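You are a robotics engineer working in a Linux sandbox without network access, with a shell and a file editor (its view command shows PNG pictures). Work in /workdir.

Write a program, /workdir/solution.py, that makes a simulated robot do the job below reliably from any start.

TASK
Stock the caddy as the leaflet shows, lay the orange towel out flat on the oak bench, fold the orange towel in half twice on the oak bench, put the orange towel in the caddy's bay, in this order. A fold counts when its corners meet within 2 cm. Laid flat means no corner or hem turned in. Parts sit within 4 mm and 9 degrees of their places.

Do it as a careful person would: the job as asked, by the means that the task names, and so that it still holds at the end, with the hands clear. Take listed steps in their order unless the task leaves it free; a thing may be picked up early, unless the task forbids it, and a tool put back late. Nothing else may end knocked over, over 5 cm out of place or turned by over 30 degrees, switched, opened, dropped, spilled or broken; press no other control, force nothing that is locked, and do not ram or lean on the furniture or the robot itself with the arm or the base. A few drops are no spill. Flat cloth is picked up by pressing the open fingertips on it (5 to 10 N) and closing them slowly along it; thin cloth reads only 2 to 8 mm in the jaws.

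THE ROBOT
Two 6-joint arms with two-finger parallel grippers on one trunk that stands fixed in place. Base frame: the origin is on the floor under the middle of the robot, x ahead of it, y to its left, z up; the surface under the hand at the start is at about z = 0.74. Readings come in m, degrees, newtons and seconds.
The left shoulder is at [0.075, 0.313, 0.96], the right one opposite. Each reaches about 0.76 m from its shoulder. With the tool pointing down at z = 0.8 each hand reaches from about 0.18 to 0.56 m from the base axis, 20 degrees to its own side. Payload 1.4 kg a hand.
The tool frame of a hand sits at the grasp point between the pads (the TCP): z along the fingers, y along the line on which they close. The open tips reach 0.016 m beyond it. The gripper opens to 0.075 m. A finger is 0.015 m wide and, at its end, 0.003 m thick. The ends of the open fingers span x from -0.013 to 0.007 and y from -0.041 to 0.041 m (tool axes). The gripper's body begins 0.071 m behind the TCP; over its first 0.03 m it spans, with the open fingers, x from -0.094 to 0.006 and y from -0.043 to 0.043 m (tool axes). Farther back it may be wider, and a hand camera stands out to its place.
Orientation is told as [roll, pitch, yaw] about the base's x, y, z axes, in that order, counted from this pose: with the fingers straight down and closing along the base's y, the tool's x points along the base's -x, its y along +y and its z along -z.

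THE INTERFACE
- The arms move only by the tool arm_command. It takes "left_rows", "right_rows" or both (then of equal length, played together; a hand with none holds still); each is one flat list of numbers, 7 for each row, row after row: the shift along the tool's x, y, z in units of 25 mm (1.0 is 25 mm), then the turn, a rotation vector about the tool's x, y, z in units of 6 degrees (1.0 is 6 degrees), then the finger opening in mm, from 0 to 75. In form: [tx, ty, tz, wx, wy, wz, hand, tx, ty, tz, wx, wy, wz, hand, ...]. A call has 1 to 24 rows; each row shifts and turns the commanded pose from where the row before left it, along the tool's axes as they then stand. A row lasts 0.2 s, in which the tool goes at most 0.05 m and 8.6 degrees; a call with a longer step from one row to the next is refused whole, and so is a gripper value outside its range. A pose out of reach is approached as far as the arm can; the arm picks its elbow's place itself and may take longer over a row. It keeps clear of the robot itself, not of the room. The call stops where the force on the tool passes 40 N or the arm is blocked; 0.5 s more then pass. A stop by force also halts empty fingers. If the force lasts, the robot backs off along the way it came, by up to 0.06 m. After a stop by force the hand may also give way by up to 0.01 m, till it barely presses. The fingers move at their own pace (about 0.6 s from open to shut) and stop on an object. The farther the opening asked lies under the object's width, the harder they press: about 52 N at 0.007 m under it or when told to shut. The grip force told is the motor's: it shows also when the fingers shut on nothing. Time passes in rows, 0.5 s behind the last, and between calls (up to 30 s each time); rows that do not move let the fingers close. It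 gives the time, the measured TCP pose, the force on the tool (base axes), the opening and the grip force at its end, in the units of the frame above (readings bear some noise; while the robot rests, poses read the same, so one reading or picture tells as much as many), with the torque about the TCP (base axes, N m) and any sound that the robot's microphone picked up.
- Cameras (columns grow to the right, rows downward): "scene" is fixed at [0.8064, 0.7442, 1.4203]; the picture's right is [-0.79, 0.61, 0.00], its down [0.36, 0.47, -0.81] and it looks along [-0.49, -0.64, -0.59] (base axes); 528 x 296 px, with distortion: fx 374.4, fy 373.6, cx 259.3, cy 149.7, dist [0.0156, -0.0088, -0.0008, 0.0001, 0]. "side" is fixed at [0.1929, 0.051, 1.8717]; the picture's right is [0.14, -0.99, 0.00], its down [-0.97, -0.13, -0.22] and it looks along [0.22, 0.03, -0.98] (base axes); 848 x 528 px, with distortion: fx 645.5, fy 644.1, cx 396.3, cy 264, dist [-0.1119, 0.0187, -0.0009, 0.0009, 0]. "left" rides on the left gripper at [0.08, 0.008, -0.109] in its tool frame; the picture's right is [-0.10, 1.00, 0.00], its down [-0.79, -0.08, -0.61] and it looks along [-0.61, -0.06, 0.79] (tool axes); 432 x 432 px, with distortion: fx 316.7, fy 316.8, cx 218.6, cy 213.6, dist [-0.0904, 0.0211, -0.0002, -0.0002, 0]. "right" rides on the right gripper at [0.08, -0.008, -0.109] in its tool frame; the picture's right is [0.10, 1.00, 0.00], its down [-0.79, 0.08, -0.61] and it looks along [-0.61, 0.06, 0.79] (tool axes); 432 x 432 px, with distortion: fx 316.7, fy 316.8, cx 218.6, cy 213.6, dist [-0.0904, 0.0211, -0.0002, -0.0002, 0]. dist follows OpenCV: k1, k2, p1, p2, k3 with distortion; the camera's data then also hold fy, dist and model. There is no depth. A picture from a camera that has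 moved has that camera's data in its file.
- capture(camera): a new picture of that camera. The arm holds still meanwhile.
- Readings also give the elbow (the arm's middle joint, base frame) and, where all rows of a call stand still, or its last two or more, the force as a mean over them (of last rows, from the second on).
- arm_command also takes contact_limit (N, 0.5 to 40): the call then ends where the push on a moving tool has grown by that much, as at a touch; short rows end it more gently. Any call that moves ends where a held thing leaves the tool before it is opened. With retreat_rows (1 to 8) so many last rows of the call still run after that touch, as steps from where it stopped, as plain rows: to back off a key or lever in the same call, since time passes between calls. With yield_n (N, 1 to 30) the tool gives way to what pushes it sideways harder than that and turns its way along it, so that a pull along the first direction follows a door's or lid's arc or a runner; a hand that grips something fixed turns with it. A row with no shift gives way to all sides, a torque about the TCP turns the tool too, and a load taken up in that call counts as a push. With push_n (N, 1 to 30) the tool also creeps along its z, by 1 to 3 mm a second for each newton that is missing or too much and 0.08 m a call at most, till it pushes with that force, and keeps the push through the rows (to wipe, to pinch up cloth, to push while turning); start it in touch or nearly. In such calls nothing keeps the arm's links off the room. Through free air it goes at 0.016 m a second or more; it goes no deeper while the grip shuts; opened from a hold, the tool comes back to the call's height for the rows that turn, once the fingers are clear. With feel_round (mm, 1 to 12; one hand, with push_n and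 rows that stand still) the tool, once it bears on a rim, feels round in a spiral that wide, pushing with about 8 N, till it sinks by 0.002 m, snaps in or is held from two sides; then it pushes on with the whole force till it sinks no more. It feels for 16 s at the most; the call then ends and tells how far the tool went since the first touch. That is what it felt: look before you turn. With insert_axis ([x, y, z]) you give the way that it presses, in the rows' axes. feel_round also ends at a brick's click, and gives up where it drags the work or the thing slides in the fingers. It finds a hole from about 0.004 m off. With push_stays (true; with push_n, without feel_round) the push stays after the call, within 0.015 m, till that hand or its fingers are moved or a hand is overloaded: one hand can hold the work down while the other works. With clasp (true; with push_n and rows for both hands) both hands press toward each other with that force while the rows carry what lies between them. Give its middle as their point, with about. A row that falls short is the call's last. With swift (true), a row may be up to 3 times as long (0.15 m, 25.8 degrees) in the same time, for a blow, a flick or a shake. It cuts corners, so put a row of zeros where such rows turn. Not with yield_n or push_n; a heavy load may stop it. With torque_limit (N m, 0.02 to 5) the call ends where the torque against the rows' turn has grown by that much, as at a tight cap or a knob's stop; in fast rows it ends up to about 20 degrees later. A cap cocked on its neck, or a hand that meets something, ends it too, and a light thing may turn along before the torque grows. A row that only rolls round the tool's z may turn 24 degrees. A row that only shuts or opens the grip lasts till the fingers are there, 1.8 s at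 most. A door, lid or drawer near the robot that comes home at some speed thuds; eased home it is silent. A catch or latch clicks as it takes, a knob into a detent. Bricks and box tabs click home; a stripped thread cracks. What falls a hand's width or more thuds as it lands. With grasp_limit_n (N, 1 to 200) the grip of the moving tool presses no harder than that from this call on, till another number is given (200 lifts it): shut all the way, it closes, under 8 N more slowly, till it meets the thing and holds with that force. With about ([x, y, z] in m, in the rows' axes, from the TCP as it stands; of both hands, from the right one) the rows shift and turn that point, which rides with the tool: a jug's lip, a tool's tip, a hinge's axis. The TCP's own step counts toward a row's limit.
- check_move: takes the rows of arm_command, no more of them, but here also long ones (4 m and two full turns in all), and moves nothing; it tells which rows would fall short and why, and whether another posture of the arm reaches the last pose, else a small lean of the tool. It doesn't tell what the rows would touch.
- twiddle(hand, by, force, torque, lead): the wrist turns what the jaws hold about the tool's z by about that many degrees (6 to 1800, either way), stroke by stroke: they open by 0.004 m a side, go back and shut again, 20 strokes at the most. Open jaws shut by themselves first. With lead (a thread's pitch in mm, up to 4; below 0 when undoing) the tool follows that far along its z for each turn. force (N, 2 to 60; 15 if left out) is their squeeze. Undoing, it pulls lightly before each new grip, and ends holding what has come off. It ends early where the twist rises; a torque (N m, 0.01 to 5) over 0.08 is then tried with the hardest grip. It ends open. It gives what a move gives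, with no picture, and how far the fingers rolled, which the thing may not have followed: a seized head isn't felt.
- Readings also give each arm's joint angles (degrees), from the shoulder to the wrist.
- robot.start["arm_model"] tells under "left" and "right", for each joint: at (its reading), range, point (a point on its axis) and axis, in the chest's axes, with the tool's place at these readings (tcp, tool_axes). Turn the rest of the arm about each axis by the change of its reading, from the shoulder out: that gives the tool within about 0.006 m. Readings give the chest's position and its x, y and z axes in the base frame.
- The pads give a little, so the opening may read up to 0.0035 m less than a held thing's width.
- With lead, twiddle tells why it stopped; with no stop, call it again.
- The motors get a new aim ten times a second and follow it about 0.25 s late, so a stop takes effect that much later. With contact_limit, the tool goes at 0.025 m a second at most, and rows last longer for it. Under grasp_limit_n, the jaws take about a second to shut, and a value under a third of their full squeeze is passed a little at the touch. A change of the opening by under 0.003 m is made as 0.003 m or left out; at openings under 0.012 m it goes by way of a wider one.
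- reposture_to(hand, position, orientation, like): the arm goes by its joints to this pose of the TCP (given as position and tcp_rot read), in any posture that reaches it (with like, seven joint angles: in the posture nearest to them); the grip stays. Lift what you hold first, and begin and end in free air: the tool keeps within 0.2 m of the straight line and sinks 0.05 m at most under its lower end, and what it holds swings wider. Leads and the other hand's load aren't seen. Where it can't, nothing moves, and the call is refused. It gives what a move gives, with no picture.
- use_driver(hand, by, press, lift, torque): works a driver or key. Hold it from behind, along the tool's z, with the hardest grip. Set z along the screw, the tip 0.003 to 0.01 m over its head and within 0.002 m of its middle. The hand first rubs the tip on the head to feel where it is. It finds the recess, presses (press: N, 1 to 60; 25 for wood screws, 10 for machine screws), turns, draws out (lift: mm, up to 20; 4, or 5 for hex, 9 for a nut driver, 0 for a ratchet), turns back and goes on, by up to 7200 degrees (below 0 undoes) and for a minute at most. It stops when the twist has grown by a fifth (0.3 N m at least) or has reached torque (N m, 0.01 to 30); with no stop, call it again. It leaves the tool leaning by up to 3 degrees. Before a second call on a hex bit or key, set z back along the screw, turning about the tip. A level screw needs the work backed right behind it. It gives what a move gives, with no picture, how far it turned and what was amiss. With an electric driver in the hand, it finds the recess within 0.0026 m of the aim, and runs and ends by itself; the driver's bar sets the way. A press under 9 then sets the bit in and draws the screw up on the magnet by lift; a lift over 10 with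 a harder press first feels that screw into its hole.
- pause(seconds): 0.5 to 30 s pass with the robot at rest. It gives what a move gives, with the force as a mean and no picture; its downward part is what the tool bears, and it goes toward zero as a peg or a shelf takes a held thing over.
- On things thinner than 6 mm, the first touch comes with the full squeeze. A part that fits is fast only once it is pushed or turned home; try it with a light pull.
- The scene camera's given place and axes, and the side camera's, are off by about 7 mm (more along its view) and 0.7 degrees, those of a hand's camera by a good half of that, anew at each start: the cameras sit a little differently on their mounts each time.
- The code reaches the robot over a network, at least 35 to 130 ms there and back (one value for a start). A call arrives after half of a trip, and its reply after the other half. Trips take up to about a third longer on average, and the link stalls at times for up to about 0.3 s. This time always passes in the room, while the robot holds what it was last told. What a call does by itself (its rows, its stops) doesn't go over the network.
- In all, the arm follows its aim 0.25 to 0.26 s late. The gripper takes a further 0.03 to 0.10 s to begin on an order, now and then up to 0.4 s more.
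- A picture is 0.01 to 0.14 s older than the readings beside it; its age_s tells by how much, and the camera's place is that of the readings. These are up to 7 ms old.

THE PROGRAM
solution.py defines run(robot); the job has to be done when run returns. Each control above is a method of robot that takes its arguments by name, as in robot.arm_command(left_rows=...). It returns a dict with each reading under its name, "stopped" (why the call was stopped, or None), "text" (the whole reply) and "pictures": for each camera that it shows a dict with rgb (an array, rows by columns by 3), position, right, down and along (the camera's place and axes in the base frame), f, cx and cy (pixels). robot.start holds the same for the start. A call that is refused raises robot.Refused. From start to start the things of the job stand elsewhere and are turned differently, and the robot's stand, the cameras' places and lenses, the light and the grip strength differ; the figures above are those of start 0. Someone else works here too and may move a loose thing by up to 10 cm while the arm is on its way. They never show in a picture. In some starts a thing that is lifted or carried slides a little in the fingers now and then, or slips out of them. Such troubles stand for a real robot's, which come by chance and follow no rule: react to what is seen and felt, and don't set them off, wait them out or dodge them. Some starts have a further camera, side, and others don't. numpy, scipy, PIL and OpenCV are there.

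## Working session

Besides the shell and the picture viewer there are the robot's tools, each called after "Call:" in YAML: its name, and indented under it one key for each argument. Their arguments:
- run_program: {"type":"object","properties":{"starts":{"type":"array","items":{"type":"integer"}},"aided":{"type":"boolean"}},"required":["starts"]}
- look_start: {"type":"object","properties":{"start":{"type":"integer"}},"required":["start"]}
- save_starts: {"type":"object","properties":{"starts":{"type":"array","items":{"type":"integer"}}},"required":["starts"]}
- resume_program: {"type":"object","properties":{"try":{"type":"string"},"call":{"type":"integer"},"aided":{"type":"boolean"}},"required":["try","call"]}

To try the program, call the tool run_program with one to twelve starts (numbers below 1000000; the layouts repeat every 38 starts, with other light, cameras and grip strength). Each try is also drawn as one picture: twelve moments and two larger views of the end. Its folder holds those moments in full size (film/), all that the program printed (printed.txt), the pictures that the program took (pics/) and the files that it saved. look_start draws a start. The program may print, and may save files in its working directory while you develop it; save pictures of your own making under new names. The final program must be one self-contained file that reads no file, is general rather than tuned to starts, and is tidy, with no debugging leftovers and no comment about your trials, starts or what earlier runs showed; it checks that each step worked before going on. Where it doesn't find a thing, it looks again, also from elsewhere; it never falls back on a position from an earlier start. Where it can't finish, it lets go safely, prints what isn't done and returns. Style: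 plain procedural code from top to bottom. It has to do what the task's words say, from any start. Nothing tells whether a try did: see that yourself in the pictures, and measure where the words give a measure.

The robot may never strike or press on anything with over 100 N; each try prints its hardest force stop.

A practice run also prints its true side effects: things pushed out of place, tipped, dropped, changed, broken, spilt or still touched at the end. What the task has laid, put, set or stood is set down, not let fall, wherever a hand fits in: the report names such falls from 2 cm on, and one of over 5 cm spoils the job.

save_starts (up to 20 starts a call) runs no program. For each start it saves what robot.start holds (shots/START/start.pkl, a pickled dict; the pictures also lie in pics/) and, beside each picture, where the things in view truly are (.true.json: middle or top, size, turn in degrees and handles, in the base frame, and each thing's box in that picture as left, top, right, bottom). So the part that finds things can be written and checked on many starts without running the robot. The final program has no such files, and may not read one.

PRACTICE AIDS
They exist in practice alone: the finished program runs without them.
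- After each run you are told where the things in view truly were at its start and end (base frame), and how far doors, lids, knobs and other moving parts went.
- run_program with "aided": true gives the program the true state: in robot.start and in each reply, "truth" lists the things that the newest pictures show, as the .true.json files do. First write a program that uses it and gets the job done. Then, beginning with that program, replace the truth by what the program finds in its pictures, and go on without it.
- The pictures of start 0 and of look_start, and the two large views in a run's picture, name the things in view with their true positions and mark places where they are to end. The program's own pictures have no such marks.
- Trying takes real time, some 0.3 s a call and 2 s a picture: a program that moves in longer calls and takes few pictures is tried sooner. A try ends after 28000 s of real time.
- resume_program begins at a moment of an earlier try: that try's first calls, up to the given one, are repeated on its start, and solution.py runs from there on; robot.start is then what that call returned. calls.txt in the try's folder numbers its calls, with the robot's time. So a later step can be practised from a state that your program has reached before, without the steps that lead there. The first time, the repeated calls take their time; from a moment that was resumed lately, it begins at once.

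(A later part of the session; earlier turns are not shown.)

```bash
cd /workdir && cat src/move.py src/kin.py
```

```text
# ---------------------------------------------------------------- moving
# Rows are steps from the commanded pose, which is kept in state["aim"]. Friction holds each joint back by its
# lag, so the aim leads by that much along the way the joint last turned.

LAG = np.array([0.3, 0.8, 0.55, 0.4, 0.35, 0.35])
STIFFNESS = np.radians([80, 80, 80, 10, 10, 10])
BACKLASH = np.array([0.1, 0, 0, 0, 0, 0])
STILL = [0.0] * 6


def read_pose(hand):
    reply = state["reply"]
    return np.array(reply[hand + "_position"]), Rotation.from_euler("xyz", reply[hand + "_tcp_rot"], degrees=True).as_matrix() @ TOOL_DOWN


def joints_now(hand):
    return joints_for(hand, *read_pose(hand)) + state["loose"][hand]


def tool_now(hand):
    return true_pose(hand, joints_now(hand))


def width_now(hand):
    return state["reply"][hand + "_grip_width"]


def play(rows, **options):
    """Plays rows, a list for each hand; tells why they were stopped, if they were."""
    for first in range(0, len(next(iter(rows.values()))), 24):
        flat = {hand + "_rows": [float(x) for row in part[first:first + 24] for x in row] for hand, part in rows.items()}
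        before = {hand: joints_now(hand) for hand in rows}
        state["reply"] = state["robot"].arm_command(**flat, **options)
        for hand in rows:
            state["loose"][hand] = np.clip(before[hand] - joints_for(hand, *read_pose(hand)), -BACKLASH, BACKLASH)
        if state["reply"]["stopped"]:
            for hand in rows:
                state["aim"][hand] = read_pose(hand)
            return state["reply"]["stopped"]
    return None


def command(paths, touching=False, **options):
    """Leads each hand through its list of joint readings; the lists are equally long."""
    aims, runs = {}, {}
    for hand, path in paths.items():
        last, way, runs[hand] = joints_now(hand), state["way"][hand], np.zeros(6)
        aims[hand] = [state["aim"][hand]]
        for q in path:
            moving = np.abs(q - last) > 0.06
            turned = np.where(moving, np.sign(q - last), way)
            runs[hand] = np.where(turned == way, runs[hand], 0) + np.abs(q - last) * moving
            way, last = turned, np.where(moving, q, last)
            aims[hand].append(pose_for(hand, q + LAG * way))
        state["way"][hand], state["aim"][hand] = way, aims[hand][-1]
    rows = {hand: [] for hand in paths}
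    for k in range(len(path)):
        steps = {hand: (a[k + 1][0] - a[k][0], rotvec(a[k][1].T @ a[k + 1][1])) for hand, a in aims.items()}
        count = max(int(max(np.linalg.norm(shift) / 0.048, np.linalg.norm(turn) / 0.145)) + 1 for shift, turn in steps.values())
        for hand, (shift, turn) in steps.items():
            for part in range(count):
                axes = aims[hand][k][1] @ rot(turn * part / count)
                rows[hand].append([*(shift @ axes / count / 0.025), *(np.degrees(turn) / count / 6), state["grip"][hand]])
    for hand in paths:
        rows[hand].append(STILL + [state["grip"][hand]])
    stopped = play(rows, **options)
    for hand, path in paths.items():
        if not stopped and not touching:
            state["loose"][hand] = np.where(runs[hand] > 0.6, -BACKLASH * state["way"][hand], state["loose"][hand])
            q, aimed = joints_now(hand), joints_for(hand, *state["aim"][hand])
            missed = np.linalg.norm(pose_for(hand, q)[0] - pose_for(hand, path[-1])[0]) > 0.02
            state["aim"][hand] = pose_for(hand, np.where((runs[hand] > 0.4) | missed, q + LAG * state["way"][hand], aimed))
        log('move', hand[0], len(rows[hand]), 't' * touching, np.round(tool_now(hand)[0], 4), np.round((tool_now(hand)[0] - true_pose(hand, path[-1])[0]) * 1000, 1), round(width_now(hand) * 1000, 1), stopped or '', extra())  #dev
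    return stopped


def set_grip(hands, opening, **options):
    for hand in hands:
        state["grip"][hand] = opening * 1000.0
    return play({hand: [STILL + [opening * 1000.0]] for hand in hands}, **options)


def levers(hand, point):
    """How a point of the tool moves for each degree of each joint."""
    q = joints_now(hand)
    places = np.array([p + R @ point for p, R in (pose_for(hand, q + 0.1 * e) for e in np.eye(7, 6, -1))])
    return (places[1:] - places[0]).T / 0.1


def aim_at(hand, q, count=1):
    """Takes the aim to these joint readings in so many rows. Gives how far the tool went."""
    before, start, rows = joints_now(hand), tool_now(hand)[0], []
    count = max(count, steps_between(state["aim"][hand], pose_for(hand, q), 0.03))
    for between in np.linspace(joints_for(hand, *state["aim"][hand]), q, count + 1)[1:]:
        (p, R), aim = state["aim"][hand], pose_for(hand, between)
        rows.append([*((aim[0] - p) @ R / 0.025), *(np.degrees(rotvec(R.T @ aim[1])) / 6), state["grip"][hand]])
        state["aim"][hand] = aim
    play({hand: rows + [STILL + [state["grip"][hand]]]})
    turned = joints_now(hand) - before
    state["way"][hand] = np.where(np.abs(turned) > 0.08, np.sign(turned), state["way"][hand])
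    log('nudge', hand[0], np.round((tool_now(hand)[0] - start) * 1000, 1), np.round(state['reply'][hand + '_contact_force'], 1), state['reply']['stopped'] or '')  #dev
    return tool_now(hand)[0] - start


def nudge(hand, down, aside=(0, 0, 0)):
    """Lowers the aim by a small step and shifts it with the least turn of the joints. Gives how far the tool went."""
    p, R = state["aim"][hand]
    point = state["held"][hand]["at"] if state["held"][hand] else np.zeros(3)
    return aim_at(hand, joints_for(hand, p - down * UP, R) + np.linalg.pinv(levers(hand, point)) @ aside)


def bearing_down(hand, point, force):
    """The aim, as joint readings, at which the tool's point bears straight down with this force."""
    turns = -force * np.degrees(levers(hand, point)[2]) / STIFFNESS
    return joints_now(hand) + turns + np.clip(turns, -LAG, LAG)


def press(hand, point, force):
    """Bears down on what the tool's point touches. Gives how far the tool went."""
    return aim_at(hand, bearing_down(hand, point, force), 2)


def poses_between(a, b, count):
    turn = rotvec(a[1].T @ b[1])
    return [(a[0] + (b[0] - a[0]) * k / count, a[1] @ rot(turn * k / count)) for k in range(1, count + 1)]


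def steps_between(a, b, step):
    return int(max(np.linalg.norm(b[0] - a[0]) / step, np.linalg.norm(rotvec(a[1].T @ b[1])) / 0.12)) + 1


def straight(hand, a, b, step):
    return [read_joints(hand, *pose) for pose in poses_between(a, b, steps_between(a, b, step))]


def by_joints(hand, a, b, step):
    count = int(max(np.abs(b - a).max() / 6.5, np.linalg.norm(pose_for(hand, a)[0] - pose_for(hand, b)[0]) / step)) + 1
    return [a + (b - a) * k / count for k in range(1, count + 1)]


def slide(hand, goal, step=0.02, **options):
    """Moves the tool in a straight line."""
    return command({hand: straight(hand, tool_now(hand), goal, step)}, **options)


def settle(hand, place, within):
    """Corrects the tool's place till it is within so much of the one wanted."""
    for _ in range(6):
        off = place - tool_now(hand)[0]
        if np.linalg.norm(off * [1, 1, 0.6]) < within:
            break
        nudge(hand, 0.0, np.clip(off, -0.004, 0.004))


def look(hand):
    picture = state["robot"].capture(camera=hand)
    view = hand_view(hand, picture["pictures"][hand], width_now(hand))
    view["joints"] = view["joints"] + state["loose"][hand]
    place_view(view)
    keep(view, picture)  #dev
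    return view


# ---------------------------------------------------------------- keeping clear

ENVELOPES = {"yellow": [(0.078, 0.012), (0.108, 0.0165)], "white": [(0.086, 0.016)], "red": [(0.074, 0.025), (0.086, 0.017), (0.128, 0.005)],
             "blue": [(0.09, 0.018), (0.128, 0.0105)], "pink": [(0.108, 0.011)], "purple": [(0.055, 0.0135), (0.084, 0.0085)], "green": [(0.056, 0.026)]}
HAND_BALLS = np.array([[-0.044, 0, -0.125, 0.04], [0.088, 0, -0.118, 0.026], [-0.005, 0, -0.003, 0.02]]
                      + [[x, side * y, z, r] for side in (-1, 1) for x, y, z, r in ((-0.045, 0.075, -0.07, 0.03), (-0.06, 0.02, -0.04, 0.022))])
WALL_Y = -0.6


@functools.lru_cache(None)
def gripper_balls(millimetres):
    """The gripper as balls in tool axes, rows of place and radius: first the two blades, then the rest."""
    half, blades = millimetres / 2000.0, []
    for back in np.linspace(0, 0.058, 7):
        low, high = max(-0.09, -0.009 - 1.45 * back), 0.007 - 0.09 * back
        for s in np.linspace(-1, 1, 2 + int((high - low) / 0.016)):
            thick = 0.003 + back * (0.12 + 0.26 * (1 - s * s))
            blades += [[(low + high + s * (high - low)) / 2, side * y, 0.016 - back, 0.0] for side in (-1, 1) for y in (half, half + thick)]
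    outer = max(0.046, half + 0.024)
    rest = [[x, y, z, 0.004] for x in (-0.09, -0.067, -0.044, -0.021, 0.002) for y in np.linspace(-outer, outer, 9) for z in (-0.066, -0.097)]
    rest += [[x, y, -0.048, 0.004] for x in (-0.07, -0.044, -0.018) for y in (-outer, -half - 0.014, half + 0.014, outer)]
    rest += [[-0.044, 0, z, 0.042] for z in (-0.125, -0.16, -0.19)] + [[x, 0, -0.128, 0.009] for x in (0.0, 0.015, 0.03, 0.045, 0.06)]
    return np.array(blades), np.array(rest + [[0.088, 0, -0.118, 0.03]])


def supply_balls(thing):
    angle = np.linspace(0, 2 * math.pi, 8, endpoint=False)
    heights = np.linspace(0, HEIGHTS[thing["name"]], 6)
    radii = [next(r for top, r in ENVELOPES[thing["name"]] if top >= h - 1e-6) for h in heights]
    own = np.array([[r * math.cos(a), r * math.sin(a), h] for h, r in zip(heights, radii) for a in angle])
    return np.column_stack([thing["at"] + own @ thing["axes"].T, np.zeros(len(own))])


def outside(a, b):
    """Distance from a body, given the distances beyond two of its faces that meet squarely."""
    return np.hypot(np.maximum(a, 0), np.maximum(b, 0)) + np.minimum(np.maximum(a, b), 0)


def gap_to_supply(thing, points):
    own = (points - thing["at"]) @ thing["axes"]
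    out = np.hypot(own[:, 0], own[:, 1])
    return np.min([outside(out - r, np.maximum(own[:, 2] - top, -own[:, 2])) for top, r in ENVELOPES[thing["name"]]], axis=0)


def gap_to_box(thing, half, top, points):
    own = np.abs((points - thing["at"]) @ thing["axes"])
    return outside(outside(own[:, 0] - half[0], own[:, 1] - half[1]), points[:, 2] - top)


def gaps(points, without=()):
    """Distance of each point from all that stands about, but for what is named in without."""
    found = [points[:, 1] - WALL_Y, outside(points[:, 0] - 0.14, points[:, 2] - 0.93)]
    if "bench" not in without:
        found.append(points[:, 2] - BENCH_Z)
    for name, thing in state["things"].items():
        if name in without:
            continue
        if name in PROFILES:
            found.append(gap_to_supply(thing, points))
        elif name == "leaflet":
            x, y, z = ((points - thing["at"]) @ thing["axes"]).T
            face = np.max([z * math.cos(LEAFLET_SLOPE) - x * math.sin(LEAFLET_SLOPE), z - LEAFLET_TOP, x - 0.22], axis=0)
            found.append(outside(face, np.abs(y) - LEAFLET_HALF) - 0.006)
        elif name == "caddy":
            in_bay = np.min(BAY_HALF - np.abs(((points - thing["at"]) @ thing["axes"])[:, :2] - BAY_MIDDLE[:2]), axis=1)
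            found.append(np.maximum(gap_to_box(thing, CADDY_HALF, CADDY_TOP, points), np.minimum(in_bay, points[:, 2] - CADDY_FLOOR)))
        else:
            half, top = (TRAY_HALF, TRAY_TOP) if name == "tray" else (thing["half"], thing["top"])
            found.append(gap_to_box(thing, half, top, points))
    return np.min(found, axis=0)


def arm_parts(hand, pose, q):
    """The elbow, the wrist, and the way of the link beyond the wrist."""
    out = heading(q[0])
    upper, link = (math.sin(a) * out + math.cos(a) * UP for a in np.radians([q[1], q[1] + q[2] + q[3]]))
    return ARM_BASE[hand] + SHOULDER_OUT * out + UPPER_ARM * upper, pose[0] - pose[1] @ WRIST_TO_TCP - WRIST_LINK * link, link


def arm_balls(hand, q):
    """The forearm, the wrist's motors and the gripper as a few balls, rows of place and radius."""
    p, R = pose_for(hand, q)
    elbow, wrist, link = arm_parts(hand, (p, R), q)
    hinge = cross(link, heading(q[0] + 90))
    arm = [[*(elbow + part * (wrist - elbow)), 0.035] for part in (0, 0.25, 0.5, 0.75)]
    arm += [[*(wrist + along * link + out * hinge), r] for along, out, r in ((0, 0, 0.055), (0.037, 0.06, 0.035), (0.074, 0.006, 0.036), (0.074, 0.066, 0.038))]
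    return np.vstack([arm, np.column_stack([p + HAND_BALLS[:, :3] @ R.T, HAND_BALLS[:, 3]])])


def apart(a, b):
    """The distance between two sets of balls."""
    return float((np.linalg.norm(a[:, None, :3] - b[:, :3], axis=2) - a[:, None, 3] - b[:, 3]).min())


def clearance(hand, pose, opening, held=None, without=(), q=None):
    """The least distance of the hand, its forearm and what it holds from anything else."""
    p, R = pose
    balls = np.vstack(gripper_balls(round(opening * 1000)) + ((supply_balls(held),) if held else ()))
    elbow, wrist, _ = arm_parts(hand, pose, joints_for(hand, p, R) if q is None else q)
    points = np.vstack([p + balls[:, :3] @ R.T, wrist + np.linspace(0, 0.8, 5)[:, None] * (elbow - wrist)])
    camera = points[len(balls) - (len(supply_balls(held)) if held else 0) - 1]
    own_arm = np.linalg.norm((camera - ARM_BASE[hand])[:2]) - 0.085
    return min(float((gaps(points, without) - np.append(balls[:, 3], [0.045] * 5)).min()), own_arm)


def within_reach(hand, pose):
    return min(joint_margin(read_joints(hand, *pose)), joints_for(hand, *pose)[2] - JOINT_LOW[2] + 6)


def raised(hand, pose, z):
    """The pose at height z or above, drawn toward the arm as far as its reach needs."""
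    p = np.array([pose[0][0], pose[0][1], max(z, pose[0][2])])
    for _ in range(12):
        if z <= pose[0][2] or within_reach(hand, (p, pose[1])) > 0:
            break
        p = p + 0.015 * unit((ARM_BASE[hand] - p) * [1, 1, 0])
    return p, pose[1]


def travel(hand, goal, without=()):
    """Takes the hand to the goal by the lowest way that keeps clear of everything."""
    start, held = tool_now(hand), state["held"][hand]
    opening, step = max(width_now(hand), state["grip"][hand] / 1000.0), 0.028 if held else 0.04
    ends = [(pose[0], clearance(hand, pose, opening, held, without)) for pose in (start, goal)]
    best, other = None, arm_balls(OTHER[hand], joints_now(OTHER[hand]))
    for lift in np.arange(0, 0.25, 0.03):
        z = min(start[0][2], goal[0][2]) + lift
        up, over = raised(hand, start, z), raised(hand, goal, z)
        first, second = read_joints(hand, *up), read_joints(hand, *over)
        path = straight(hand, start, up, 0.02) + [first] if z > start[0][2] + 0.005 else []
        path += by_joints(hand, first, second, step)
        path += [second] + straight(hand, over, goal, 0.02) if z > goal[0][2] + 0.005 else [read_joints(hand, *goal)]
        spare = 1.0
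        for q in by_halves(path):
            pose = true_pose(hand, q)
            need = min([0.025] + [gap + 0.25 * np.linalg.norm(pose[0] - p) for p, gap in ends]) - 0.003
            spare = min(spare, clearance(hand, pose, opening, held, without, q) - need, (joint_margin(q) + 3) / 500, apart(arm_balls(hand, q), other) - 0.008)
        if best is None or spare > best[0]:
            best = spare, path
        if spare >= 0:
            break
    log('travel', hand[0], round(lift, 2), round(best[0], 3), np.round([e[1] for e in ends], 3))  #dev
    return command({hand: best[1]})


def by_halves(path):
    return path + [(a + b) / 2 for a, b in zip(path, path[1:])]


def park(hand):
    side = np.sign(ARM_BASE[hand][1])
    if side * tool_now(hand)[0][1] < 0.36 or tool_now(hand)[0][2] < 0.93:
        travel(hand, (np.array([0.29, side * 0.39, 0.97]), tool_axes(side * 15, 0)))


def lookout(hand, target, turn, tilt, distance):
    """A clear pose from which the hand's camera sees the target, near the wanted turn from the arm's way, tilt and distance."""
    place, _ = mount_of(hand)
    yaw, best = bearing(target - ARM_BASE[hand]), None
    options = [(abs(more) + 0.7 * abs(lean) + 200 * farther + 40 * (1 - part), more, lean, farther, part) for more in (0, 10, 20, 30, 40)
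               for lean in (0, -12, 12) for farther in (0, 0.04, 0.09, 0.15) for part in (1.0, 0.5)]
    for _, more, lean, farther, part in sorted(options):
        R = tool_axes(yaw + part * turn, tilt + more, lean)
        pose = target - R @ (place + (distance + farther) * unit([-0.38, -0.04 * np.sign(place[1]), 0.92])), R
        if within_reach(hand, pose) > 2 and clearance(hand, pose, state["grip"][hand] / 1000.0, state["held"][hand]) > state["berth"]:
            best = pose
            break
    return best


def look_at(hand, target, turn=0, tilt=0, distance=0.28):
    pose = lookout(hand, np.asarray(target, float), turn, tilt, distance)
    if pose is None:
        return None
    travel(hand, pose)
    return look(hand)
import functools
import math
import numpy as np
import cv2
from scipy.spatial.transform import Rotation
from scipy import ndimage

# ---------------------------------------------------------------- geometry of the robot

BENCH_Z = 0.74
UP = np.array([0.0, 0.0, 1.0])
TOOL_DOWN = np.diag([-1.0, 1.0, -1.0])
ARM_BASE = {"left": np.array([0.06, 0.3, 0.96]), "right": np.array([0.06, -0.3, 0.96])}
OTHER = {"left": "right", "right": "left"}
SHOULDER_OUT, UPPER_ARM, FOREARM, FOREARM_BEND = 0.02, 0.264, 0.2523, 13.76
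WRIST_LINK, WRIST_TO_TCP = 0.0736, np.array([0.044, 0.0, 0.1667])
JOINT_LOW = np.array([-140.0, -80.0, 37.0, -86.0, 10.0, -113.0])
JOINT_HIGH = np.array([140.0, 110.0, 165.0, 86.0, 170.0, 113.0])


def unit(v):
    v = np.asarray(v, float)
    return v / (np.linalg.norm(v) + 1e-12)


def cross(a, b):
    return np.array([a[1] * b[2] - a[2] * b[1], a[2] * b[0] - a[0] * b[2], a[0] * b[1] - a[1] * b[0]])


def rot(vector):
    return cv2.Rodrigues(np.asarray(vector, float))[0]


def rotvec(matrix):
    return Rotation.from_matrix(matrix).as_rotvec()


def wrap(degrees):
    return (degrees + 180.0) % 360.0 - 180.0


def heading(degrees):
    return np.array([math.cos(math.radians(degrees)), math.sin(math.radians(degrees)), 0.0])


def bearing(v):
    return math.degrees(math.atan2(v[1], v[0]))


def tool_axes(yaw, tilt=0.0, lean=0.0):
    """Fingers down, swung forward by tilt and to the left by lean, the whole turned by yaw."""
    return rot([0, 0, math.radians(yaw)]) @ rot([0, -math.radians(tilt), 0]) @ rot([math.radians(lean), 0, 0]) @ TOOL_DOWN


def joints_for(hand, p, R):
    """Joint angles (degrees) that put the TCP at p, R; the elbow is straight where the arm is too short."""
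    wrist = p - R @ WRIST_TO_TCP - ARM_BASE[hand]
    swing = bearing(wrist)
    out, side = heading(swing), heading(swing + 90)
    z = R[:, 2]
    pitch = math.degrees(math.atan2(z @ out, z[2])) % 360.0
    link = math.sin(math.radians(pitch)) * out + math.cos(math.radians(pitch)) * UP
    hinge = cross(link, side)
    roll = math.degrees(math.atan2(R[:, 1] @ hinge, -R[:, 0] @ hinge))
    end = wrist - WRIST_LINK * link - SHOULDER_OUT * out
    d = math.hypot(end @ out, end[2])
    bend = math.acos(min(1.0, max(-1.0, (d * d - UPPER_ARM ** 2 - FOREARM ** 2) / (2 * UPPER_ARM * FOREARM))))
    shoulder = math.degrees(math.atan2(end @ out, end[2])
                            - math.atan2(FOREARM * math.sin(bend), UPPER_ARM + FOREARM * math.cos(bend)))
    elbow = math.degrees(bend) + FOREARM_BEND
    return np.array([swing, shoulder, elbow, wrap(pitch - shoulder - elbow),
                     90.0 + math.degrees(math.asin(np.clip(z @ side, -1, 1))), roll])


def joint_margin(q):
    """Degrees that the tightest joint has left; below zero the pose is out of reach."""
    return float(min((q - JOINT_LOW).min(), (JOINT_HIGH - q).min()))


def pose_for(hand, q):
    """TCP position and axes at these joint angles."""
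    out, side = heading(q[0]), heading(q[0] + 90)

    def direction(angle):
        return math.sin(math.radians(angle)) * out + math.cos(math.radians(angle)) * UP

    link = direction(q[1] + q[2] + q[3])
    wrist = (ARM_BASE[hand] + SHOULDER_OUT * out + UPPER_ARM * direction(q[1])
             + FOREARM * direction(q[1] + q[2] - FOREARM_BEND) + WRIST_LINK * link)
    hinge = cross(link, side)
    z = math.cos(math.radians(q[4] - 90)) * link + math.sin(math.radians(q[4] - 90)) * side
    across = cross(hinge, z)
    c, s = math.cos(math.radians(q[5])), math.sin(math.radians(q[5]))
    x, y = -c * hinge + s * across, s * hinge + c * across
    R = np.column_stack([x, y, z])
    return wrist + R @ WRIST_TO_TCP, R
```

```bash
cd /workdir && cat src/stock.py
```

```text
# ---------------------------------------------------------------- stocking the caddy

# Heights above its foot at which each supply may be gripped, the best first.
GRIP_HEIGHTS = {"yellow": (0.058, 0.066, 0.073), "white": (0.066, 0.076, 0.084), "red": (0.056, 0.064), "blue": (0.072, 0.082),
                "pink": (0.048, 0.056), "purple": (0.044, 0.054), "green": (0.044, 0.052, 0.058)}
GRIP_WIDTHS = {"yellow": 0.024, "white": 0.032, "red": 0.05, "blue": 0.036, "pink": 0.021, "purple": 0.027, "green": 0.052}
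SOFT_GRIP = 25
TILTS = (-20, -10, 0, 10, 20, 30, 40, 50, 56, 61)


def standing(name, foot):
    return {"name": name, "at": np.array(foot, float), "axes": np.eye(3)}


def in_tool(thing, pose):
    return dict(thing, at=(thing["at"] - pose[0]) @ pose[1], axes=pose[1].T @ thing["axes"])


def in_room(held, pose):
    return dict(held, at=pose[0] + pose[1] @ held["at"], axes=pose[1] @ held["axes"])


def open_for(name, spare):
    return min(0.075, 2 * max(r for _, r in ENVELOPES[name]) + spare)


def best_approach(hand, name, foot, tilt, height, spare, strain=0):
    """The best way for the hand to come to, or leave, the supply standing at foot: merit, pose, and the way back."""
    best, opening = (-1e9, None, None), open_for(name, spare)
    for turn in sorted(range(-105, 106, 15), key=abs):
        yaw = bearing(foot - ARM_BASE[hand]) + turn
        pose = foot + UP * height, tool_axes(yaw, tilt)
        reach = within_reach(hand, pose) + strain
        if reach < 0 or 12 + 4 - 0.03 * abs(turn) < best[0]:
            continue
        gap = clearance(hand, pose, opening, None, (name,))
        for back in (unit(UP - pose[1][:, 2]), UP, -pose[1][:, 2]):
            if 1000 * min(gap, 0.012) + 4 - 0.03 * abs(turn) <= best[0]:
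                break
            way_gap = min(clearance(hand, (pose[0] + d * back, pose[1]), opening, None, (name,)) for d in (0.025, 0.05, 0.08))
            way_reach = min(reach, *(within_reach(hand, (pose[0] + way, pose[1])) + strain for way in (0.08 * back, 0.035 * UP)))
            merit = 1000 * min(gap, way_gap, 0.012) + 0.5 * min(way_reach, 8) - 0.03 * abs(turn)
            if way_reach >= 0 and merit > best[0]:
                best = merit, pose, back
    return best


def plan_grip(hand, name, source, target, strain=0):
    """The tilt and height of grip that suit both ends of a carry: merit, and the approaches at both ends."""
    best = -1e9, None, None
    for tilt in TILTS:
        for rank, height in enumerate(GRIP_HEIGHTS[name]):
            body = gripper_balls(round(1000 * GRIP_WIDTHS[name]))[1]
            own_gap = (gap_to_supply(standing(name, np.zeros(3)), UP * height + body[:, :3] @ tool_axes(0, tilt).T) - body[:, 3]).min()
            eye = UP * height + tool_axes(0, tilt) @ state["mount"][hand][0]
            foot_out_of_sight = tilt - math.degrees(math.atan2(-eye[0] - GRIP_WIDTHS[name] / 2, eye[2] + 0.01)) + 10
            cost = 1.0 * rank + 0.04 * abs(tilt - 15) + 500 * max(0.0, 0.008 - own_gap) + 0.3 * max(0.0, foot_out_of_sight) * (hand == "right")
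            if own_gap < 0.002 or 16 - cost < best[0]:
                continue
            there = best_approach(hand, name, target, tilt, height, 0.012, strain)
            here = best_approach(hand, name, source, tilt, height, 0.02, strain) if there[0] - cost > best[0] else there
            if min(here[0], there[0]) - cost > best[0]:
                best = min(here[0], there[0]) - cost, here[1:], there[1:]
                log_plan = (tilt, height, round(here[0], 1), round(there[0], 1), round(own_gap, 4))  #dev
    log('plan', hand, name, round(best[0], 1), log_plan if best[1] else None)  #dev
    return best


def handover_spots(name):
    """Free places on the bench that both hands reach, the best first."""
    points = MAP_POINTS[::5, ::5].reshape(-1, 3)
    room = np.minimum(gaps(points + 0.005 * UP, ("bench", name)), 2 * (points[:, 0] - state["front"]))
    left, right = (np.linalg.norm((points - ARM_BASE[hand])[:, :2], axis=1) for hand in OTHER)
    merit = np.minimum(room, 0.09) - 0.6 * np.maximum(left - 0.45, 0) - 0.6 * np.maximum(right - 0.42, 0) - np.maximum(0.3 - right, 0) - np.maximum(0.3 - points[:, 0], 0)
    spots = []
    for k in np.argsort(-np.where(room > 0.035, merit, -9))[:200]:
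        if room[k] > 0.035 and all(np.linalg.norm(points[k] - other) > 0.07 for other in spots):
            spots.append(points[k])
    return spots[:5]


def see_held(hand, view):
    """Measures how the supply sits in the fingers, where it may have slid down; False if it isn't seen there."""
    held, (p, R) = state["held"][hand], view["tool"]
    expected, best = in_room(held, view["tool"]), None
    log('carried', held["name"], truth_of(expected), 'tool', np.round(np.degrees(rotvec(expected['axes']))[:2]), round(width_now(hand) * 1000, 1))  #dev
    pivot = cross(R[:, 1], expected["at"] - p)
    ways = np.array([[*(0.0007 * R[:, 0]), 0, 0, 0], [*(0.0007 * R[:, 2]), 0, 0, 0], [*(0.0007 * R[:, 1]), 0, 0, 0],
                     [*(0.008 * pivot), *(0.008 * R[:, 1])], [0, 0, 0, *(0.008 * unit(cross(R[:, 1], expected["axes"][:, 2])))]])
    others = list(state["things"].values())
    for drop in np.arange(0, 0.025, 0.004):
        seen = fit_thing(view, dict(expected, at=expected["at"] - drop * expected["axes"][:, 2]), np.vstack([ways, [*(-0.002 * (drop > 0) * UP), 0, 0, 0]]), others, (5, 3, 2.5))
        merit = seen["match"] - 0.15 * (drop > 0) if seen else 0.0
        if merit > (best[0] if best else 0.3):
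            best = merit, seen
    log('held', hand, held["name"], None if best is None else (round(best[1]["match"], 2), np.round((best[1]["at"] - expected["at"]) * 1000, 1)), truth_of(best[1]) if best else '')  #dev
    if best:
        state["held"][hand] = in_tool(dict(held, at=best[1]["at"], axes=best[1]["axes"]), view["tool"])
    return bool(best)


def holding(hand):
    return state["held"][hand] is not None and width_now(hand) > 0.4 * GRIP_WIDTHS[state["held"][hand]["name"]]


def look_closely(hand, name, R):
    """Looks at a supply from the side that the axes R come from. Gives it as seen, or forgets it."""
    known = state["things"][name]
    middle = known["at"] + 0.6 * HEIGHTS[name] * UP
    turn = wrap(bearing(R[:, 1]) - 90 - bearing(middle - ARM_BASE[hand]))
    for way in ((turn, min(20.0, math.degrees(math.asin(-R[2, 0]))), 0.24), (turn / 2, 5, 0.33), (-50 if turn > 0 else 50, 5, 0.3)):
        view = look_at(hand, middle, *way)
        seen = view and spot(view, name)
        log('pick', name, truth_of(seen) if seen else None)  #dev
        if seen:
            record(view, seen, 0.012)
            update(view)
            return seen
    del state["things"][name]
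    return None


def pick(hand, name, approach):
    """Takes the supply up; False if it wasn't where it had been, or wasn't caught."""
    (p, R), back = approach
    was = state["things"][name]["at"]
    state["grip"][hand] = 1000 * open_for(name, 0.02)
    seen = look_closely(hand, name, R)
    if not seen or np.linalg.norm((seen["at"] - was)[:2]) > 0.012:
        return False
    goal = seen["at"] + p - was, R
    if clearance(hand, goal, open_for(name, 0.02), None, (name,)) < 0:
        return False
    travel(hand, (goal[0] + 0.08 * back, R))
    view = look(hand)
    again = spot(view, name)
    if again and np.linalg.norm((again["at"] - seen["at"])[:2]) > 0.012:
        record(view, again)
        return False
    log('again', name, truth_of(again) if again else None)  #dev
    if again and again["whole"] > 0.6 * seen["whole"]:
        seen, goal = again, (again["at"] + p - was, R)
    slide(hand, goal, 0.016)
    settle(hand, goal[0], 0.0025)
    pose = tool_now(hand)
    set_grip([hand], 0.0, grasp_limit_n=SOFT_GRIP if name == "red" else 200)
    held = in_tool(standing(name, seen["at"]), pose)
    held["at"][1] = 0.0
    if name == "red":
        held["shown to"] = 0.027
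    state["held"][hand] = held
    log('gripped', name, width_now(hand))  #dev
    del state["things"][name]
    if holding(hand):
        slide(hand, (tool_now(hand)[0] + 0.03 * UP, R), 0.01)
        if holding(hand):
            see_held(hand, look(hand))
            return True
    state["held"][hand], state["things"][name] = None, standing(name, seen["at"])
    set_grip([hand], open_for(name, 0.02))
    slide(hand, (goal[0] + 0.08 * back, R))
    return False


def carrying_pose(hand, foot, R):
    """The pose near the axes R at which the held supply stands upright with its foot there."""
    held = state["held"][hand]
    axis = R @ held["axes"][:, 2]
    R = rot(unit(cross(axis, UP)) * math.acos(min(1.0, axis[2]))) @ R
    return foot - R @ held["at"], R


def foot_now(hand):
    return in_room(state["held"][hand], tool_now(hand))["at"]


def let_go(hand, back):
    """Opens the fingers round the supply and draws the hand back."""
    thing = in_room(state["held"][hand], tool_now(hand))
    set_grip([hand], min(0.075, width_now(hand) + 0.006))
    set_grip([hand], open_for(thing["name"], 0.012))
    state["held"][hand] = None
    state["things"][thing["name"]] = upright(thing)
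    p, R = tool_now(hand)
    command({hand: straight(hand, (p, R), (p + 0.02 * back, R), 0.007) + straight(hand, (p + 0.02 * back, R), (p + 0.08 * back, R), 0.02)})


def lower(hand, level):
    """Lowers the held supply in small steps till it rests, near that level; False if it meets nothing."""
    owed = 0.0
    while holding(hand) and foot_now(hand)[2] > level - 0.012:
        step = 0.0025 if foot_now(hand)[2] < level + 0.01 else 0.004
        owed = max(0.0, 0.9 * owed + step + nudge(hand, step)[2])
        if owed > (0.0035 if foot_now(hand)[2] < level + 0.009 else 0.009):
            if abs(foot_now(hand)[2] - level) < 0.009:
                state["touches"][hand].append((joints_now(hand), state["held"][hand]["at"], level))
            return holding(hand)
    return False


def set_down(hand, foot, approach):
    """Stands the held supply on the bench."""
    (_, R), back = approach
    name = state["held"][hand]["name"]
    travel(hand, carrying_pose(hand, foot + 0.03 * UP, R))
    if not holding(hand):
        return False
    see_held(hand, look(hand))
    slide(hand, carrying_pose(hand, foot + 0.011 * UP, R), 0.005)
    lower(hand, foot[2])
    if not holding(hand):
        return False
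    log('down', name, np.round((foot_now(hand) - foot) * 1000, 1))  #dev
    let_go(hand, back)
    calibrate(2)
    view = look(hand)
    seen = spot(view, name)
    log('stood', name, truth_of(seen) if seen else None)  #dev
    if seen:
        record(view, seen, 0.0)
    else:
        del state["things"][name]
    return bool(seen)


def steer_in(hand, hole):
    """Steers the held supply's foot down into the hole in small steps; False if it comes to rest on the rim."""
    owed = 0.0
    for count in range(24):
        off = hole - foot_now(hand)
        if off[2] > 0.006 or owed > 0.0045 or not holding(hand):
            break
        aside = np.clip(off * [1, 1, 0], -0.003, 0.003) * (off[2] < 0.001 and owed < 0.003)
        step = 0.0005 if -0.0055 < off[2] < -0.002 and np.linalg.norm(aside) > 0.0009 and count < 12 else 0.0028
        went = nudge(hand, step, aside)
        owed = max(0.0, 0.9 * owed + step + went[2]) * (off[2] > -0.006)
    log('in', np.round((foot_now(hand) - hole) * 1000, 1), count)  #dev
    return holding(hand) and foot_now(hand)[2] < hole[2] - 0.005


def feel_in(hand, hole):
    """Feels round on the rim with the held supply till it sinks into the hole."""
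    play({hand: [STILL + [state["grip"][hand]]]}, push_n=4, feel_round=6, insert_axis=[float(x) for x in -state["aim"][hand][1][2]])
    log('feel', np.round((foot_now(hand) - hole) * 1000, 1), state['reply'][hand + '_contact_force'], state['reply']['stopped'], extra())  #dev
    state["aim"][hand] = read_pose(hand) if state["reply"]["stopped"] else pose_for(hand, bearing_down(hand, state["held"][hand]["at"], 4))
    press(hand, state["held"][hand]["at"], 0.5)
    return holding(hand) and foot_now(hand)[2] < hole[2] - 0.005


def sight_hole(hand, on_rim):
    """Looks at the held supply and its ring; gives where the ring is, or None. A supply that rests on the rim has a known height."""
    view, name = look(hand), state["held"][hand]["name"]
    if not on_rim:
        see_held(hand, view)
    carried = state["things"][name] = in_room(state["held"][hand], view["tool"])
    caddy = spot(view, "caddy")
    del state["things"][name]
    log('hover', name, truth_of(caddy) if caddy else None)  #dev
    if not caddy:
        return None
    record(view, caddy, 0.008)
    hole = hole_of(name, caddy)
    rise = hole[2] - carried["at"][2]
    if on_rim and abs(rise) < 0.005:
        sight = carried["at"] - view["t"]
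        state["held"][hand] = in_tool(dict(carried, at=carried["at"] + sight * rise / min(sight[2], -0.1)), view["tool"])
        log('rim', name, round(rise * 1000, 1), np.round((foot_now(hand) - hole) * 1000, 1), true_miss(name))  #dev
    return hole


def insert(hand, approach):
    """Stands the held supply in its ring."""
    (_, R), back = approach
    name = state["held"][hand]["name"]
    planned = hole_of(name)
    travel(hand, carrying_pose(hand, planned + 0.024 * UP, R))
    hole = sight_hole(hand, False) if holding(hand) else None
    if hole is None and holding(hand):
        view = look_at(hand, planned, 0, 15, 0.33)
        caddy = view and spot(view, "caddy")
        if caddy:
            record(view, caddy, 0.008)
        elif not look_for("caddy"):
            return False
        hole = hole_of(name)
        if np.linalg.norm(hole - planned) < 0.012:
            travel(hand, carrying_pose(hand, hole + 0.024 * UP, R))
    if not holding(hand) or np.linalg.norm(hole - planned) > 0.012:
        return False
    for _ in range(4):
        slide(hand, carrying_pose(hand, hole + 0.012 * UP, R), 0.004)
        if steer_in(hand, hole) or not holding(hand):
            break
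        seen = sight_hole(hand, True)
        hole = hole if seen is None else seen
        if np.linalg.norm((foot_now(hand) - hole)[:2]) < 0.005 and feel_in(hand, hole):
            break
        slide(hand, carrying_pose(hand, hole + 0.022 * UP, R), 0.008)
        seen = sight_hole(hand, False)
        hole = hole if seen is None else seen
    else:
        return False
    lower(hand, CADDY_FLOOR)
    log('floor', name, np.round((foot_now(hand) - hole) * 1000, 1))  #dev
    if not holding(hand):
        return False
    let_go(hand, back)
    state["stocked"].append(name)
    calibrate(2)
    place_stocked()
    return is_stocked(hand, name)


def is_stocked(hand, name):
    """Checks that the supply stands in its ring."""
    for turn in (None, 0, 50):
        view = look(hand) if turn is None else look_at(hand, hole_of(name) + 0.02 * UP, turn, 10, 0.27)
        seen = view and spot(view, name, 0.3, False)
        log('left in', name, true_miss(name), seen and (round(seen['match'], 2), round(seen['whole'], 2), np.round((seen["at"] - hole_of(name)) * 1000, 1)))  #dev
        if seen and np.linalg.norm((seen["at"] - hole_of(name))[:2]) < 0.006:
            return True
    state["stocked"].remove(name)
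    del state["things"][name]
    return False


def look_for(name):
    """Looks for the caddy or a standing supply over the bench."""
    for outlooks in (OUTLOOKS, MORE_OUTLOOKS):
        for hand in OTHER:
            park(OTHER[hand])
            side = np.sign(ARM_BASE[hand][1])
            for x, y, z, yaw, tilt in outlooks:
                travel(hand, (np.array([x, side * y, z]), tool_axes(side * yaw, tilt)))
                view = look(hand)
                seen = spot(view, name, 0.5)
                if seen:
                    log('found', name, truth_of(seen))  #dev
                    record(view, seen)
                    return True
    return False


def approach_holding(hand, foot):
    """The best way to bring the supply to foot, gripped as it is."""
    held = state["held"][hand]
    tilt = math.degrees(math.asin(np.clip(-held["axes"][0, 2], -1, 1)))
    return max((best_approach(hand, held["name"], foot, tilt, -held["at"] @ held["axes"][:, 2], 0.012, strain) for strain in (0, 3)), key=lambda way: way[0])


def put_aside(hand):
    """Stands the held supply on a free place of the bench."""
    name = state["held"][hand]["name"]
    ways = [(approach_holding(hand, place), place) for place in handover_spots(name)]
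    (merit, *approach), place = max(ways, key=lambda way: way[0][0], default=((-1e9,), None))
    return merit > 0 and set_down(hand, place, approach)


def plan_handover(name, at, hole):
    """A place on the bench to which the left hand can bring the supply and from which the right can stock it."""
    best = -3, None, None, None
    for strain in (0, 3, 6):
        for place in handover_spots(name):
            merit, here, there = plan_grip("left", name, at, place, strain)
            if merit > max(0, best[0] + strain / 2):
                merit = min(merit, plan_grip("right", name, place, hole, strain)[0])
            if merit > max(0, best[0] + strain / 2):
                best = merit - strain / 2, place, here, there
            if best[0] > 4:
                return best[1:]
    return best[1:]


def stock(name):
    """Brings one supply into its ring, by way of the bench where the right hand doesn't reach it well."""
    handed_over = False
    for _ in range(8):
        if name not in state["things"] and not look_for(name):
            return False
        at, hole = state["things"][name]["at"], hole_of(name) - 0.022 * UP
        must, merit = handed_over or at[1] < -0.2, -1e9
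        for strain in (0, 4) if must else (0,) * int(np.linalg.norm((at - ARM_BASE["right"])[:2]) < 0.53):
            if merit < 4:
                merit, here, there = plan_grip("right", name, at, hole, strain)
        if merit > (0 if must else 4):
            park("left")
            if pick("right", name, here):
                for _ in range(3):
                    if insert("right", there):
                        return True
                    if not holding("right"):
                        break
                    merit, *there = approach_holding("right", hole_of(name) - 0.022 * UP)
                    if merit < 2:
                        break
        else:
            park("right")
            place, here, there = plan_handover(name, at, hole)
            if place is None:
                return False
            handed_over = pick("left", name, here) and set_down("left", place, there)
        for hand in OTHER:
            if holding(hand):
                log('ASIDE', name, hand)  #dev
                put_aside(hand)
            if holding(hand):
                return False
            if state["held"][hand]:
                log('LOST', name, hand, state['reply']['text'][:300])  #dev
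                state["held"][hand] = None
                set_grip([hand], 0.075)
    return False
```

```bash
cd /workdir && cat src/survey.py; cat st.sh; cat t49.py; cat t50.py; cat mk.sh mkres.sh
```

```text
# ---------------------------------------------------------------- finding things

STEPS = [("yellow", "white", "red", "blue"), ("pink", "purple", "green")]
SUPPLIES = STEPS[0] + STEPS[1]
# Places (x, y to the hand's own side, z, yaw to that side, tilt) from which the two hands look over the bench.
OUTLOOKS = [(0.27, 0.34, 0.98, 5, 0), (0.43, 0.33, 0.98, 0, 10), (0.42, 0.16, 0.97, -15, 10), (0.27, 0.17, 0.99, -25, -5)]
MORE_OUTLOOKS = [(0.25, 0.42, 0.98, 30, 0), (0.4, 0.44, 0.98, 15, 15), (0.33, 0.25, 0.98, -60, -10), (0.33, 0.3, 0.98, 60, -10)]


def hole_of(name, caddy=None):
    caddy = caddy or state["things"]["caddy"]
    return caddy["at"] + caddy["axes"] @ [RINGS[name][0], RINGS[name][1], 0]


def level_at(point):
    """The height of what a thing stands on there."""
    for name, half, level in (("tray", TRAY_HALF, TRAY_FLOOR), ("caddy", CADDY_HALF, CADDY_FLOOR)):
        thing = state["things"].get(name)
        if thing and (np.abs((point - thing["at"]) @ thing["axes"])[:2] < half).all():
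            return level
    return BENCH_Z if "tray" in state["things"] else TRAY_FLOOR


def is_ring(view, thing):
    """Whether what looks like this supply is only its ring on the caddy."""
    if "caddy" not in state["things"]:
        return False
    spots = on_level(view, project(view, thing["at"] + UP * np.array([[0.02], [0.04], [0.06]])), CADDY_TOP)
    return np.linalg.norm(spots - hole_of(thing["name"]), axis=1).min() < 0.035


def spot(view, name, slack=0.3, anywhere=True):
    """The caddy or a standing supply as this view shows it: where it was known to be, else anywhere."""
    others = [thing for thing in state["things"].values() if thing["name"] in PROFILES]
    known, seen = state["things"].get(name), None
    if known and name == "caddy":
        seen = fit_thing(view, known, freedom(0.01, 0.003 * slack, slack, 3), others, (9, 6, 3, 2.5, 2))
        seen = seen if seen and seen["match"] > 0.55 and len(seen["edges"][0]) >= 40 else None
    elif known:
        seen = fit_thing(view, known, freedom(0.01, 0.002 * slack, slack, 0), others)
        seen = seen if seen and seen["match"] > 0.5 and seen["whole"] > 0.2 and fill_of(view, seen) > 0.25 else None
    if seen or not anywhere:
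        return seen
    if name == "caddy":
        return find_caddy(view, others, slack)
    seen = find_standing(view, name, level_at(known["at"]) if known else TRAY_FLOOR, others, slack)
    if seen and abs(level_at(seen["at"]) - seen["at"][2]) > 0.0015 and slack < 1:
        seen = find_standing(view, name, level_at(seen["at"]), others, slack)
    return seen if seen and not is_ring(view, seen) and abs(seen["at"][1]) < 0.6 else None


def upright(seen):
    """The thing as it must truly stand: level, on what is under it."""
    name = seen["name"]
    return {"name": name, "at": np.array([*seen["at"][:2], CADDY_TOP if name == "caddy" else level_at(seen["at"])]),
            "axes": rot(UP * math.radians(bearing(seen["axes"][:, 0]))) if name == "caddy" else np.eye(3)}


def record(view, seen, within=0.005):
    """Keeps a sighting for the calibration. A thing seen away from its known place has been moved."""
    known = state["things"].get(seen["name"])
    if known is None or np.linalg.norm((known["at"] - seen["at"])[:2]) > within or abs(wrap(bearing(known["axes"][:, 0]) - bearing(seen["axes"][:, 0]))) > 300 * within:
        known = state["things"][seen["name"]] = upright(seen)
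    state["sightings"].append({"view": {key: view[key] for key in ("hand", "joints", "K")} if "light" not in view else view["light"], "thing": known, "edges": seen["edges"]})
    view["light"] = state["sightings"][-1]["view"]
    place_stocked()


def place_stocked():
    for name in state["stocked"]:
        state["things"][name] = {"name": name, "at": hole_of(name) - (CADDY_TOP - CADDY_FLOOR) * UP, "axes": np.eye(3), "sunk to": CADDY_TOP}


def update(view):
    """Notes where things stand that this view shows away from their known places."""
    for name in ("caddy",) + SUPPLIES:
        known = state["things"].get(name)
        if name in state["stocked"] or any(held and held["name"] == name for held in state["held"].values()):
            continue
        seen = spot(view, name)
        if not seen or seen["match"] < 0.62 or seen["whole"] < 0.3:
            continue
        if known is None or np.linalg.norm((seen["at"] - known["at"])[:2]) > max(0.012, 0.12 * np.linalg.norm(seen["at"] - view["t"]) ** 2):
            log('UPDATE', name, truth_of(seen), known and np.round(known['at'], 3))  #dev
            record(view, seen)


def look_over(outlooks):
    """Both hands look from these places, together."""
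    pictures = []
    for x, y, z, yaw, tilt in outlooks:
        goals = {hand: read_joints(hand, np.array([x, side * y, z]), tool_axes(side * yaw, tilt)) for hand, side in (("left", 1), ("right", -1))}
        count = max(len(by_joints(hand, joints_now(hand), goal, 0.04)) for hand, goal in goals.items())
        command({hand: list(np.linspace(joints_now(hand), goal, count + 1)[1:]) for hand, goal in goals.items()})
        pictures += [look(hand) for hand in goals]
    return pictures


def first_sightings(views):
    """Finds each thing where most of the views agree that it is, before the arms are calibrated."""
    state["sightings"] = []
    for name in ("caddy",) + SUPPLIES:
        state["things"].pop(name, None)
        found = [(view, seen) for view in views for seen in [spot(view, name, state["slack"])] if seen]
        groups = [[(view, seen) for view, seen in found if np.linalg.norm((seen["at"] - middle["at"])[:2]) < 0.015 * state["slack"]] for _, middle in found]
        for view, seen in max(groups, key=lambda group: sum(seen["whole"] for _, seen in group), default=[]):
            record(view, seen, 1.0)
    calibrate()
    for view in views:
        place_view(view)


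def survey():
    """Looks the bench over, finds everything and calibrates the arms. False if it finds no caddy or no supply."""
    views = look_over(OUTLOOKS)
    for hand in OTHER:
        state["gains"][hand] = oak_gains([view["rgb"] for view in views if view["hand"] == hand])
    for view in views:
        balance(view, state["gains"][view["hand"]])
    for outlook in [None] + MORE_OUTLOOKS:
        views += look_over([outlook]) if outlook else []
        for hand in OTHER:
            tips = find_fingertips([view for view in views if view["hand"] == hand])
            if tips is not None:
                state["tips"][hand] = tips
        calibrate()
        for view in views:
            place_view(view)
        first_sightings(views)
        if len(state["tips"]) == 2 and "caddy" in state["things"] and sum(name in state["things"] for name in SUPPLIES) >= 5:
            break
    if "caddy" not in state["things"] or not any(name in state["things"] for name in SUPPLIES):
        return False
    note_fixtures(views)
    state["slack"], state["berth"] = 1.5, 0.045
    park("right")
    middle = np.median([state["things"][name]["at"] for name in SUPPLIES if name in state["things"]], axis=0) + 0.04 * UP
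    views += [look_at("left", middle, *way) for way in ((-70, 0, 0.33), (0, 0, 0.3), (70, 0, 0.33), (0, 30, 0.36))]
    park("left")
    rings = np.mean([hole_of(name) for name in SUPPLIES], axis=0)
    views += [look_at("right", rings, *way) for way in ((-65, 0, 0.25), (0, 35, 0.27), (65, 0, 0.25), (0, 0, 0.24))]
    park("right")
    views = [view for view in views if view]
    for hand in OTHER:
        tips = find_fingertips([view for view in views if view["hand"] == hand])
        state["tips"][hand] = state["tips"][hand] if tips is None else tips
    first_sightings(views)
    note_fixtures(views)
    state["sightings"] = []
    for name in SUPPLIES:
        if name in state["things"]:
            state["things"][name] = upright(state["things"][name])
    for view in views:
        for name in ("caddy",) + SUPPLIES:
            seen = spot(view, name, 0.5, False)
            if seen:
                record(view, seen, 0.015)
    calibrate()
    for view in views:
        place_view(view)
    note_fixtures(views)
    state["berth"] = 0.025
    return True


def note_fixtures(views):
    """Finds the leaflet, the tray, the bench's front edge and the heap of the towel."""
    supplies = [state["things"][name]["at"] for name in SUPPLIES if name in state["things"]]
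    for name, thing in (("leaflet", find_leaflet(views)), ("tray", find_tray(views, np.median(supplies, axis=0)))):
        if thing:
            state["things"][name] = dict(thing, name=name)
    state["front"] = find_front_edge(views)
    state["left end"] = find_left_end(views, state["front"])
    note_heap(views)


def towel_mask(views):
    orange = ndimage.binary_opening(share_of(views, "orange", MAP_POINTS + 0.003 * UP)[0] > 0.4, iterations=2)
    labels, count = ndimage.label(ndimage.binary_closing(orange, iterations=2))
    return ndimage.binary_fill_holes(labels == 1 + np.argmax(np.bincount(labels.ravel())[1:])) if count else None


def note_heap(views):
    mask = towel_mask(views)
    if mask is not None:
        (x, y), size, turn = cv2.minAreaRect((MAP_POINTS[mask][:, :2] * 1000).astype(np.float32))
        state["things"]["towel"] = {"name": "towel", "at": np.array([x / 1000, y / 1000, BENCH_Z]), "axes": rot(UP * math.radians(turn)),
                                    "half": np.array(size) / 2000, "top": BENCH_Z + 0.055}


def begin(robot):
    state.clear()
    state.update(robot=robot, reply=robot.start, things={}, sightings=[], tips={}, mount={}, slack=4.0, berth=0.06,
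                 unknowns={hand: np.zeros(UNKNOWNS) for hand in OTHER}, gains={hand: np.ones(3) for hand in OTHER},
                 way={hand: np.zeros(6) for hand in OTHER}, loose={hand: np.zeros(6) for hand in OTHER}, touches={hand: [] for hand in OTHER},
                 stocked=[], grip={hand: 75.0 for hand in OTHER}, held={hand: None for hand in OTHER})
    state["aim"] = {hand: read_pose(hand) for hand in OTHER}
    for hand, (p, R) in state["aim"].items():
        camera = view_of(robot.start["pictures"][hand])
        state["mount"][hand] = (camera["t"] - p) @ R, R.T @ camera["R"]
# towel part of a log, compact
awk '/MARK stocked/{f=1} f' runs/$1/log.txt | grep -v -E " (move|travel|nudge|station|MOVED|span|MARK|holds|edge|down|pressed|closed|caddy) |TOWEL (pinched|hung|taut|lain|over|down|[123][a-z]*) " | sed -E 's/array//g; s/ +/ /g; s/, /,/g; s/\[ /[/g' | cut -c1-${2:-170}
import re,sys,glob,numpy as np
# pinch table
for f in sorted(glob.glob(f'runs/{sys.argv[1]}*/log.txt')):
    L=open(f).read().split('\n'); P={}
    num=lambda s:[float(x) for x in re.findall(r'-?\d+\.?\d*(?:e-?\d+)?',s)]
    for i,l in enumerate(L):
        w=l.split()
        if len(w)>3 and w[2]=='pressed': P[w[3]]=num(l.split(w[3])[1])[:9]; 
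        if len(w)>3 and w[2]=='closed':
            c=num(l.split(w[3],1)[1])[:10]; p=P[w[3]]
            nxt=next((m for m in L[i:i+6] if f' move {w[3][0]} ' in m),''); wd=re.search(r'\] (\d+\.\d)',nxt)
            print(f[5:8],f.split('start')[1][:2],w[0],w[1],w[3][0],'z%5.1f F%4.1f'%(p[2],p[8]),'-> z%5.1f F%4.1f'%(c[2],c[8]),'w%4.1f'%(c[9]*1000),wd and wd.group(1),end=' |' if w[3]=='left' and 'closed right' in L[i+1] else '\n')
from dv import *
import sys
# crops of hand views: run:k[:label]
ims=[]; C={}
for a in sys.argv[3:]:
    p=a.split(':'); run=p[0] if '_' in p[0] else sys.argv[2]+'_start'+p[0]
    D=C.setdefault(run,None) or C.__setitem__(run,L(run)) or C[run]
    im=cv2.resize(pic(D['log'][int(p[1])])[110:330,106:326],(330,330),interpolation=cv2.INTER_CUBIC).copy()
    cv2.putText(im,a,(4,16),0,0.55,(0,0,255),2); ims.append(im)
grid(ims,int(sys.argv[1]),'a',0.8)
cat src/kin.py src/cam.py src/see.py prof.py src/see2.py src/cal.py src/bench.py src/move.py src/survey.py src/stock.py $(ls src/towel.py 2>/dev/null) ${1:-src/job.py} src/dev.py > solution.py; python -m py_compile solution.py
# usage: sh mkres.sh runs/X/laid.pkl exp.py  -> solution.py with the pickled state embedded
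python - "$1" <<'P'
import pickle,base64,zlib,sys
s=pickle.load(open(sys.argv[1],'rb')); s['sightings']=[]; t=s.pop('reply')['time']
open('/tmp/embed.py','w').write('\n\nimport base64, zlib, pickle\nSAVED = %r\n'%base64.b64encode(zlib.compress(pickle.dumps(s)))+'''def restore(robot):
    state.clear(); state.update(pickle.loads(zlib.decompress(base64.b64decode(SAVED))), robot=robot, reply=robot.start)
''')
import os,re
for l in open(os.path.dirname(sys.argv[1])+'/calls.txt'):
    if ('%.1f'%t) in l: print(l.strip()[:100])
P
cat /tmp/embed.py ${2:-exp.py} > /tmp/exp_res.py; sh mk.sh /tmp/exp_res.py
```

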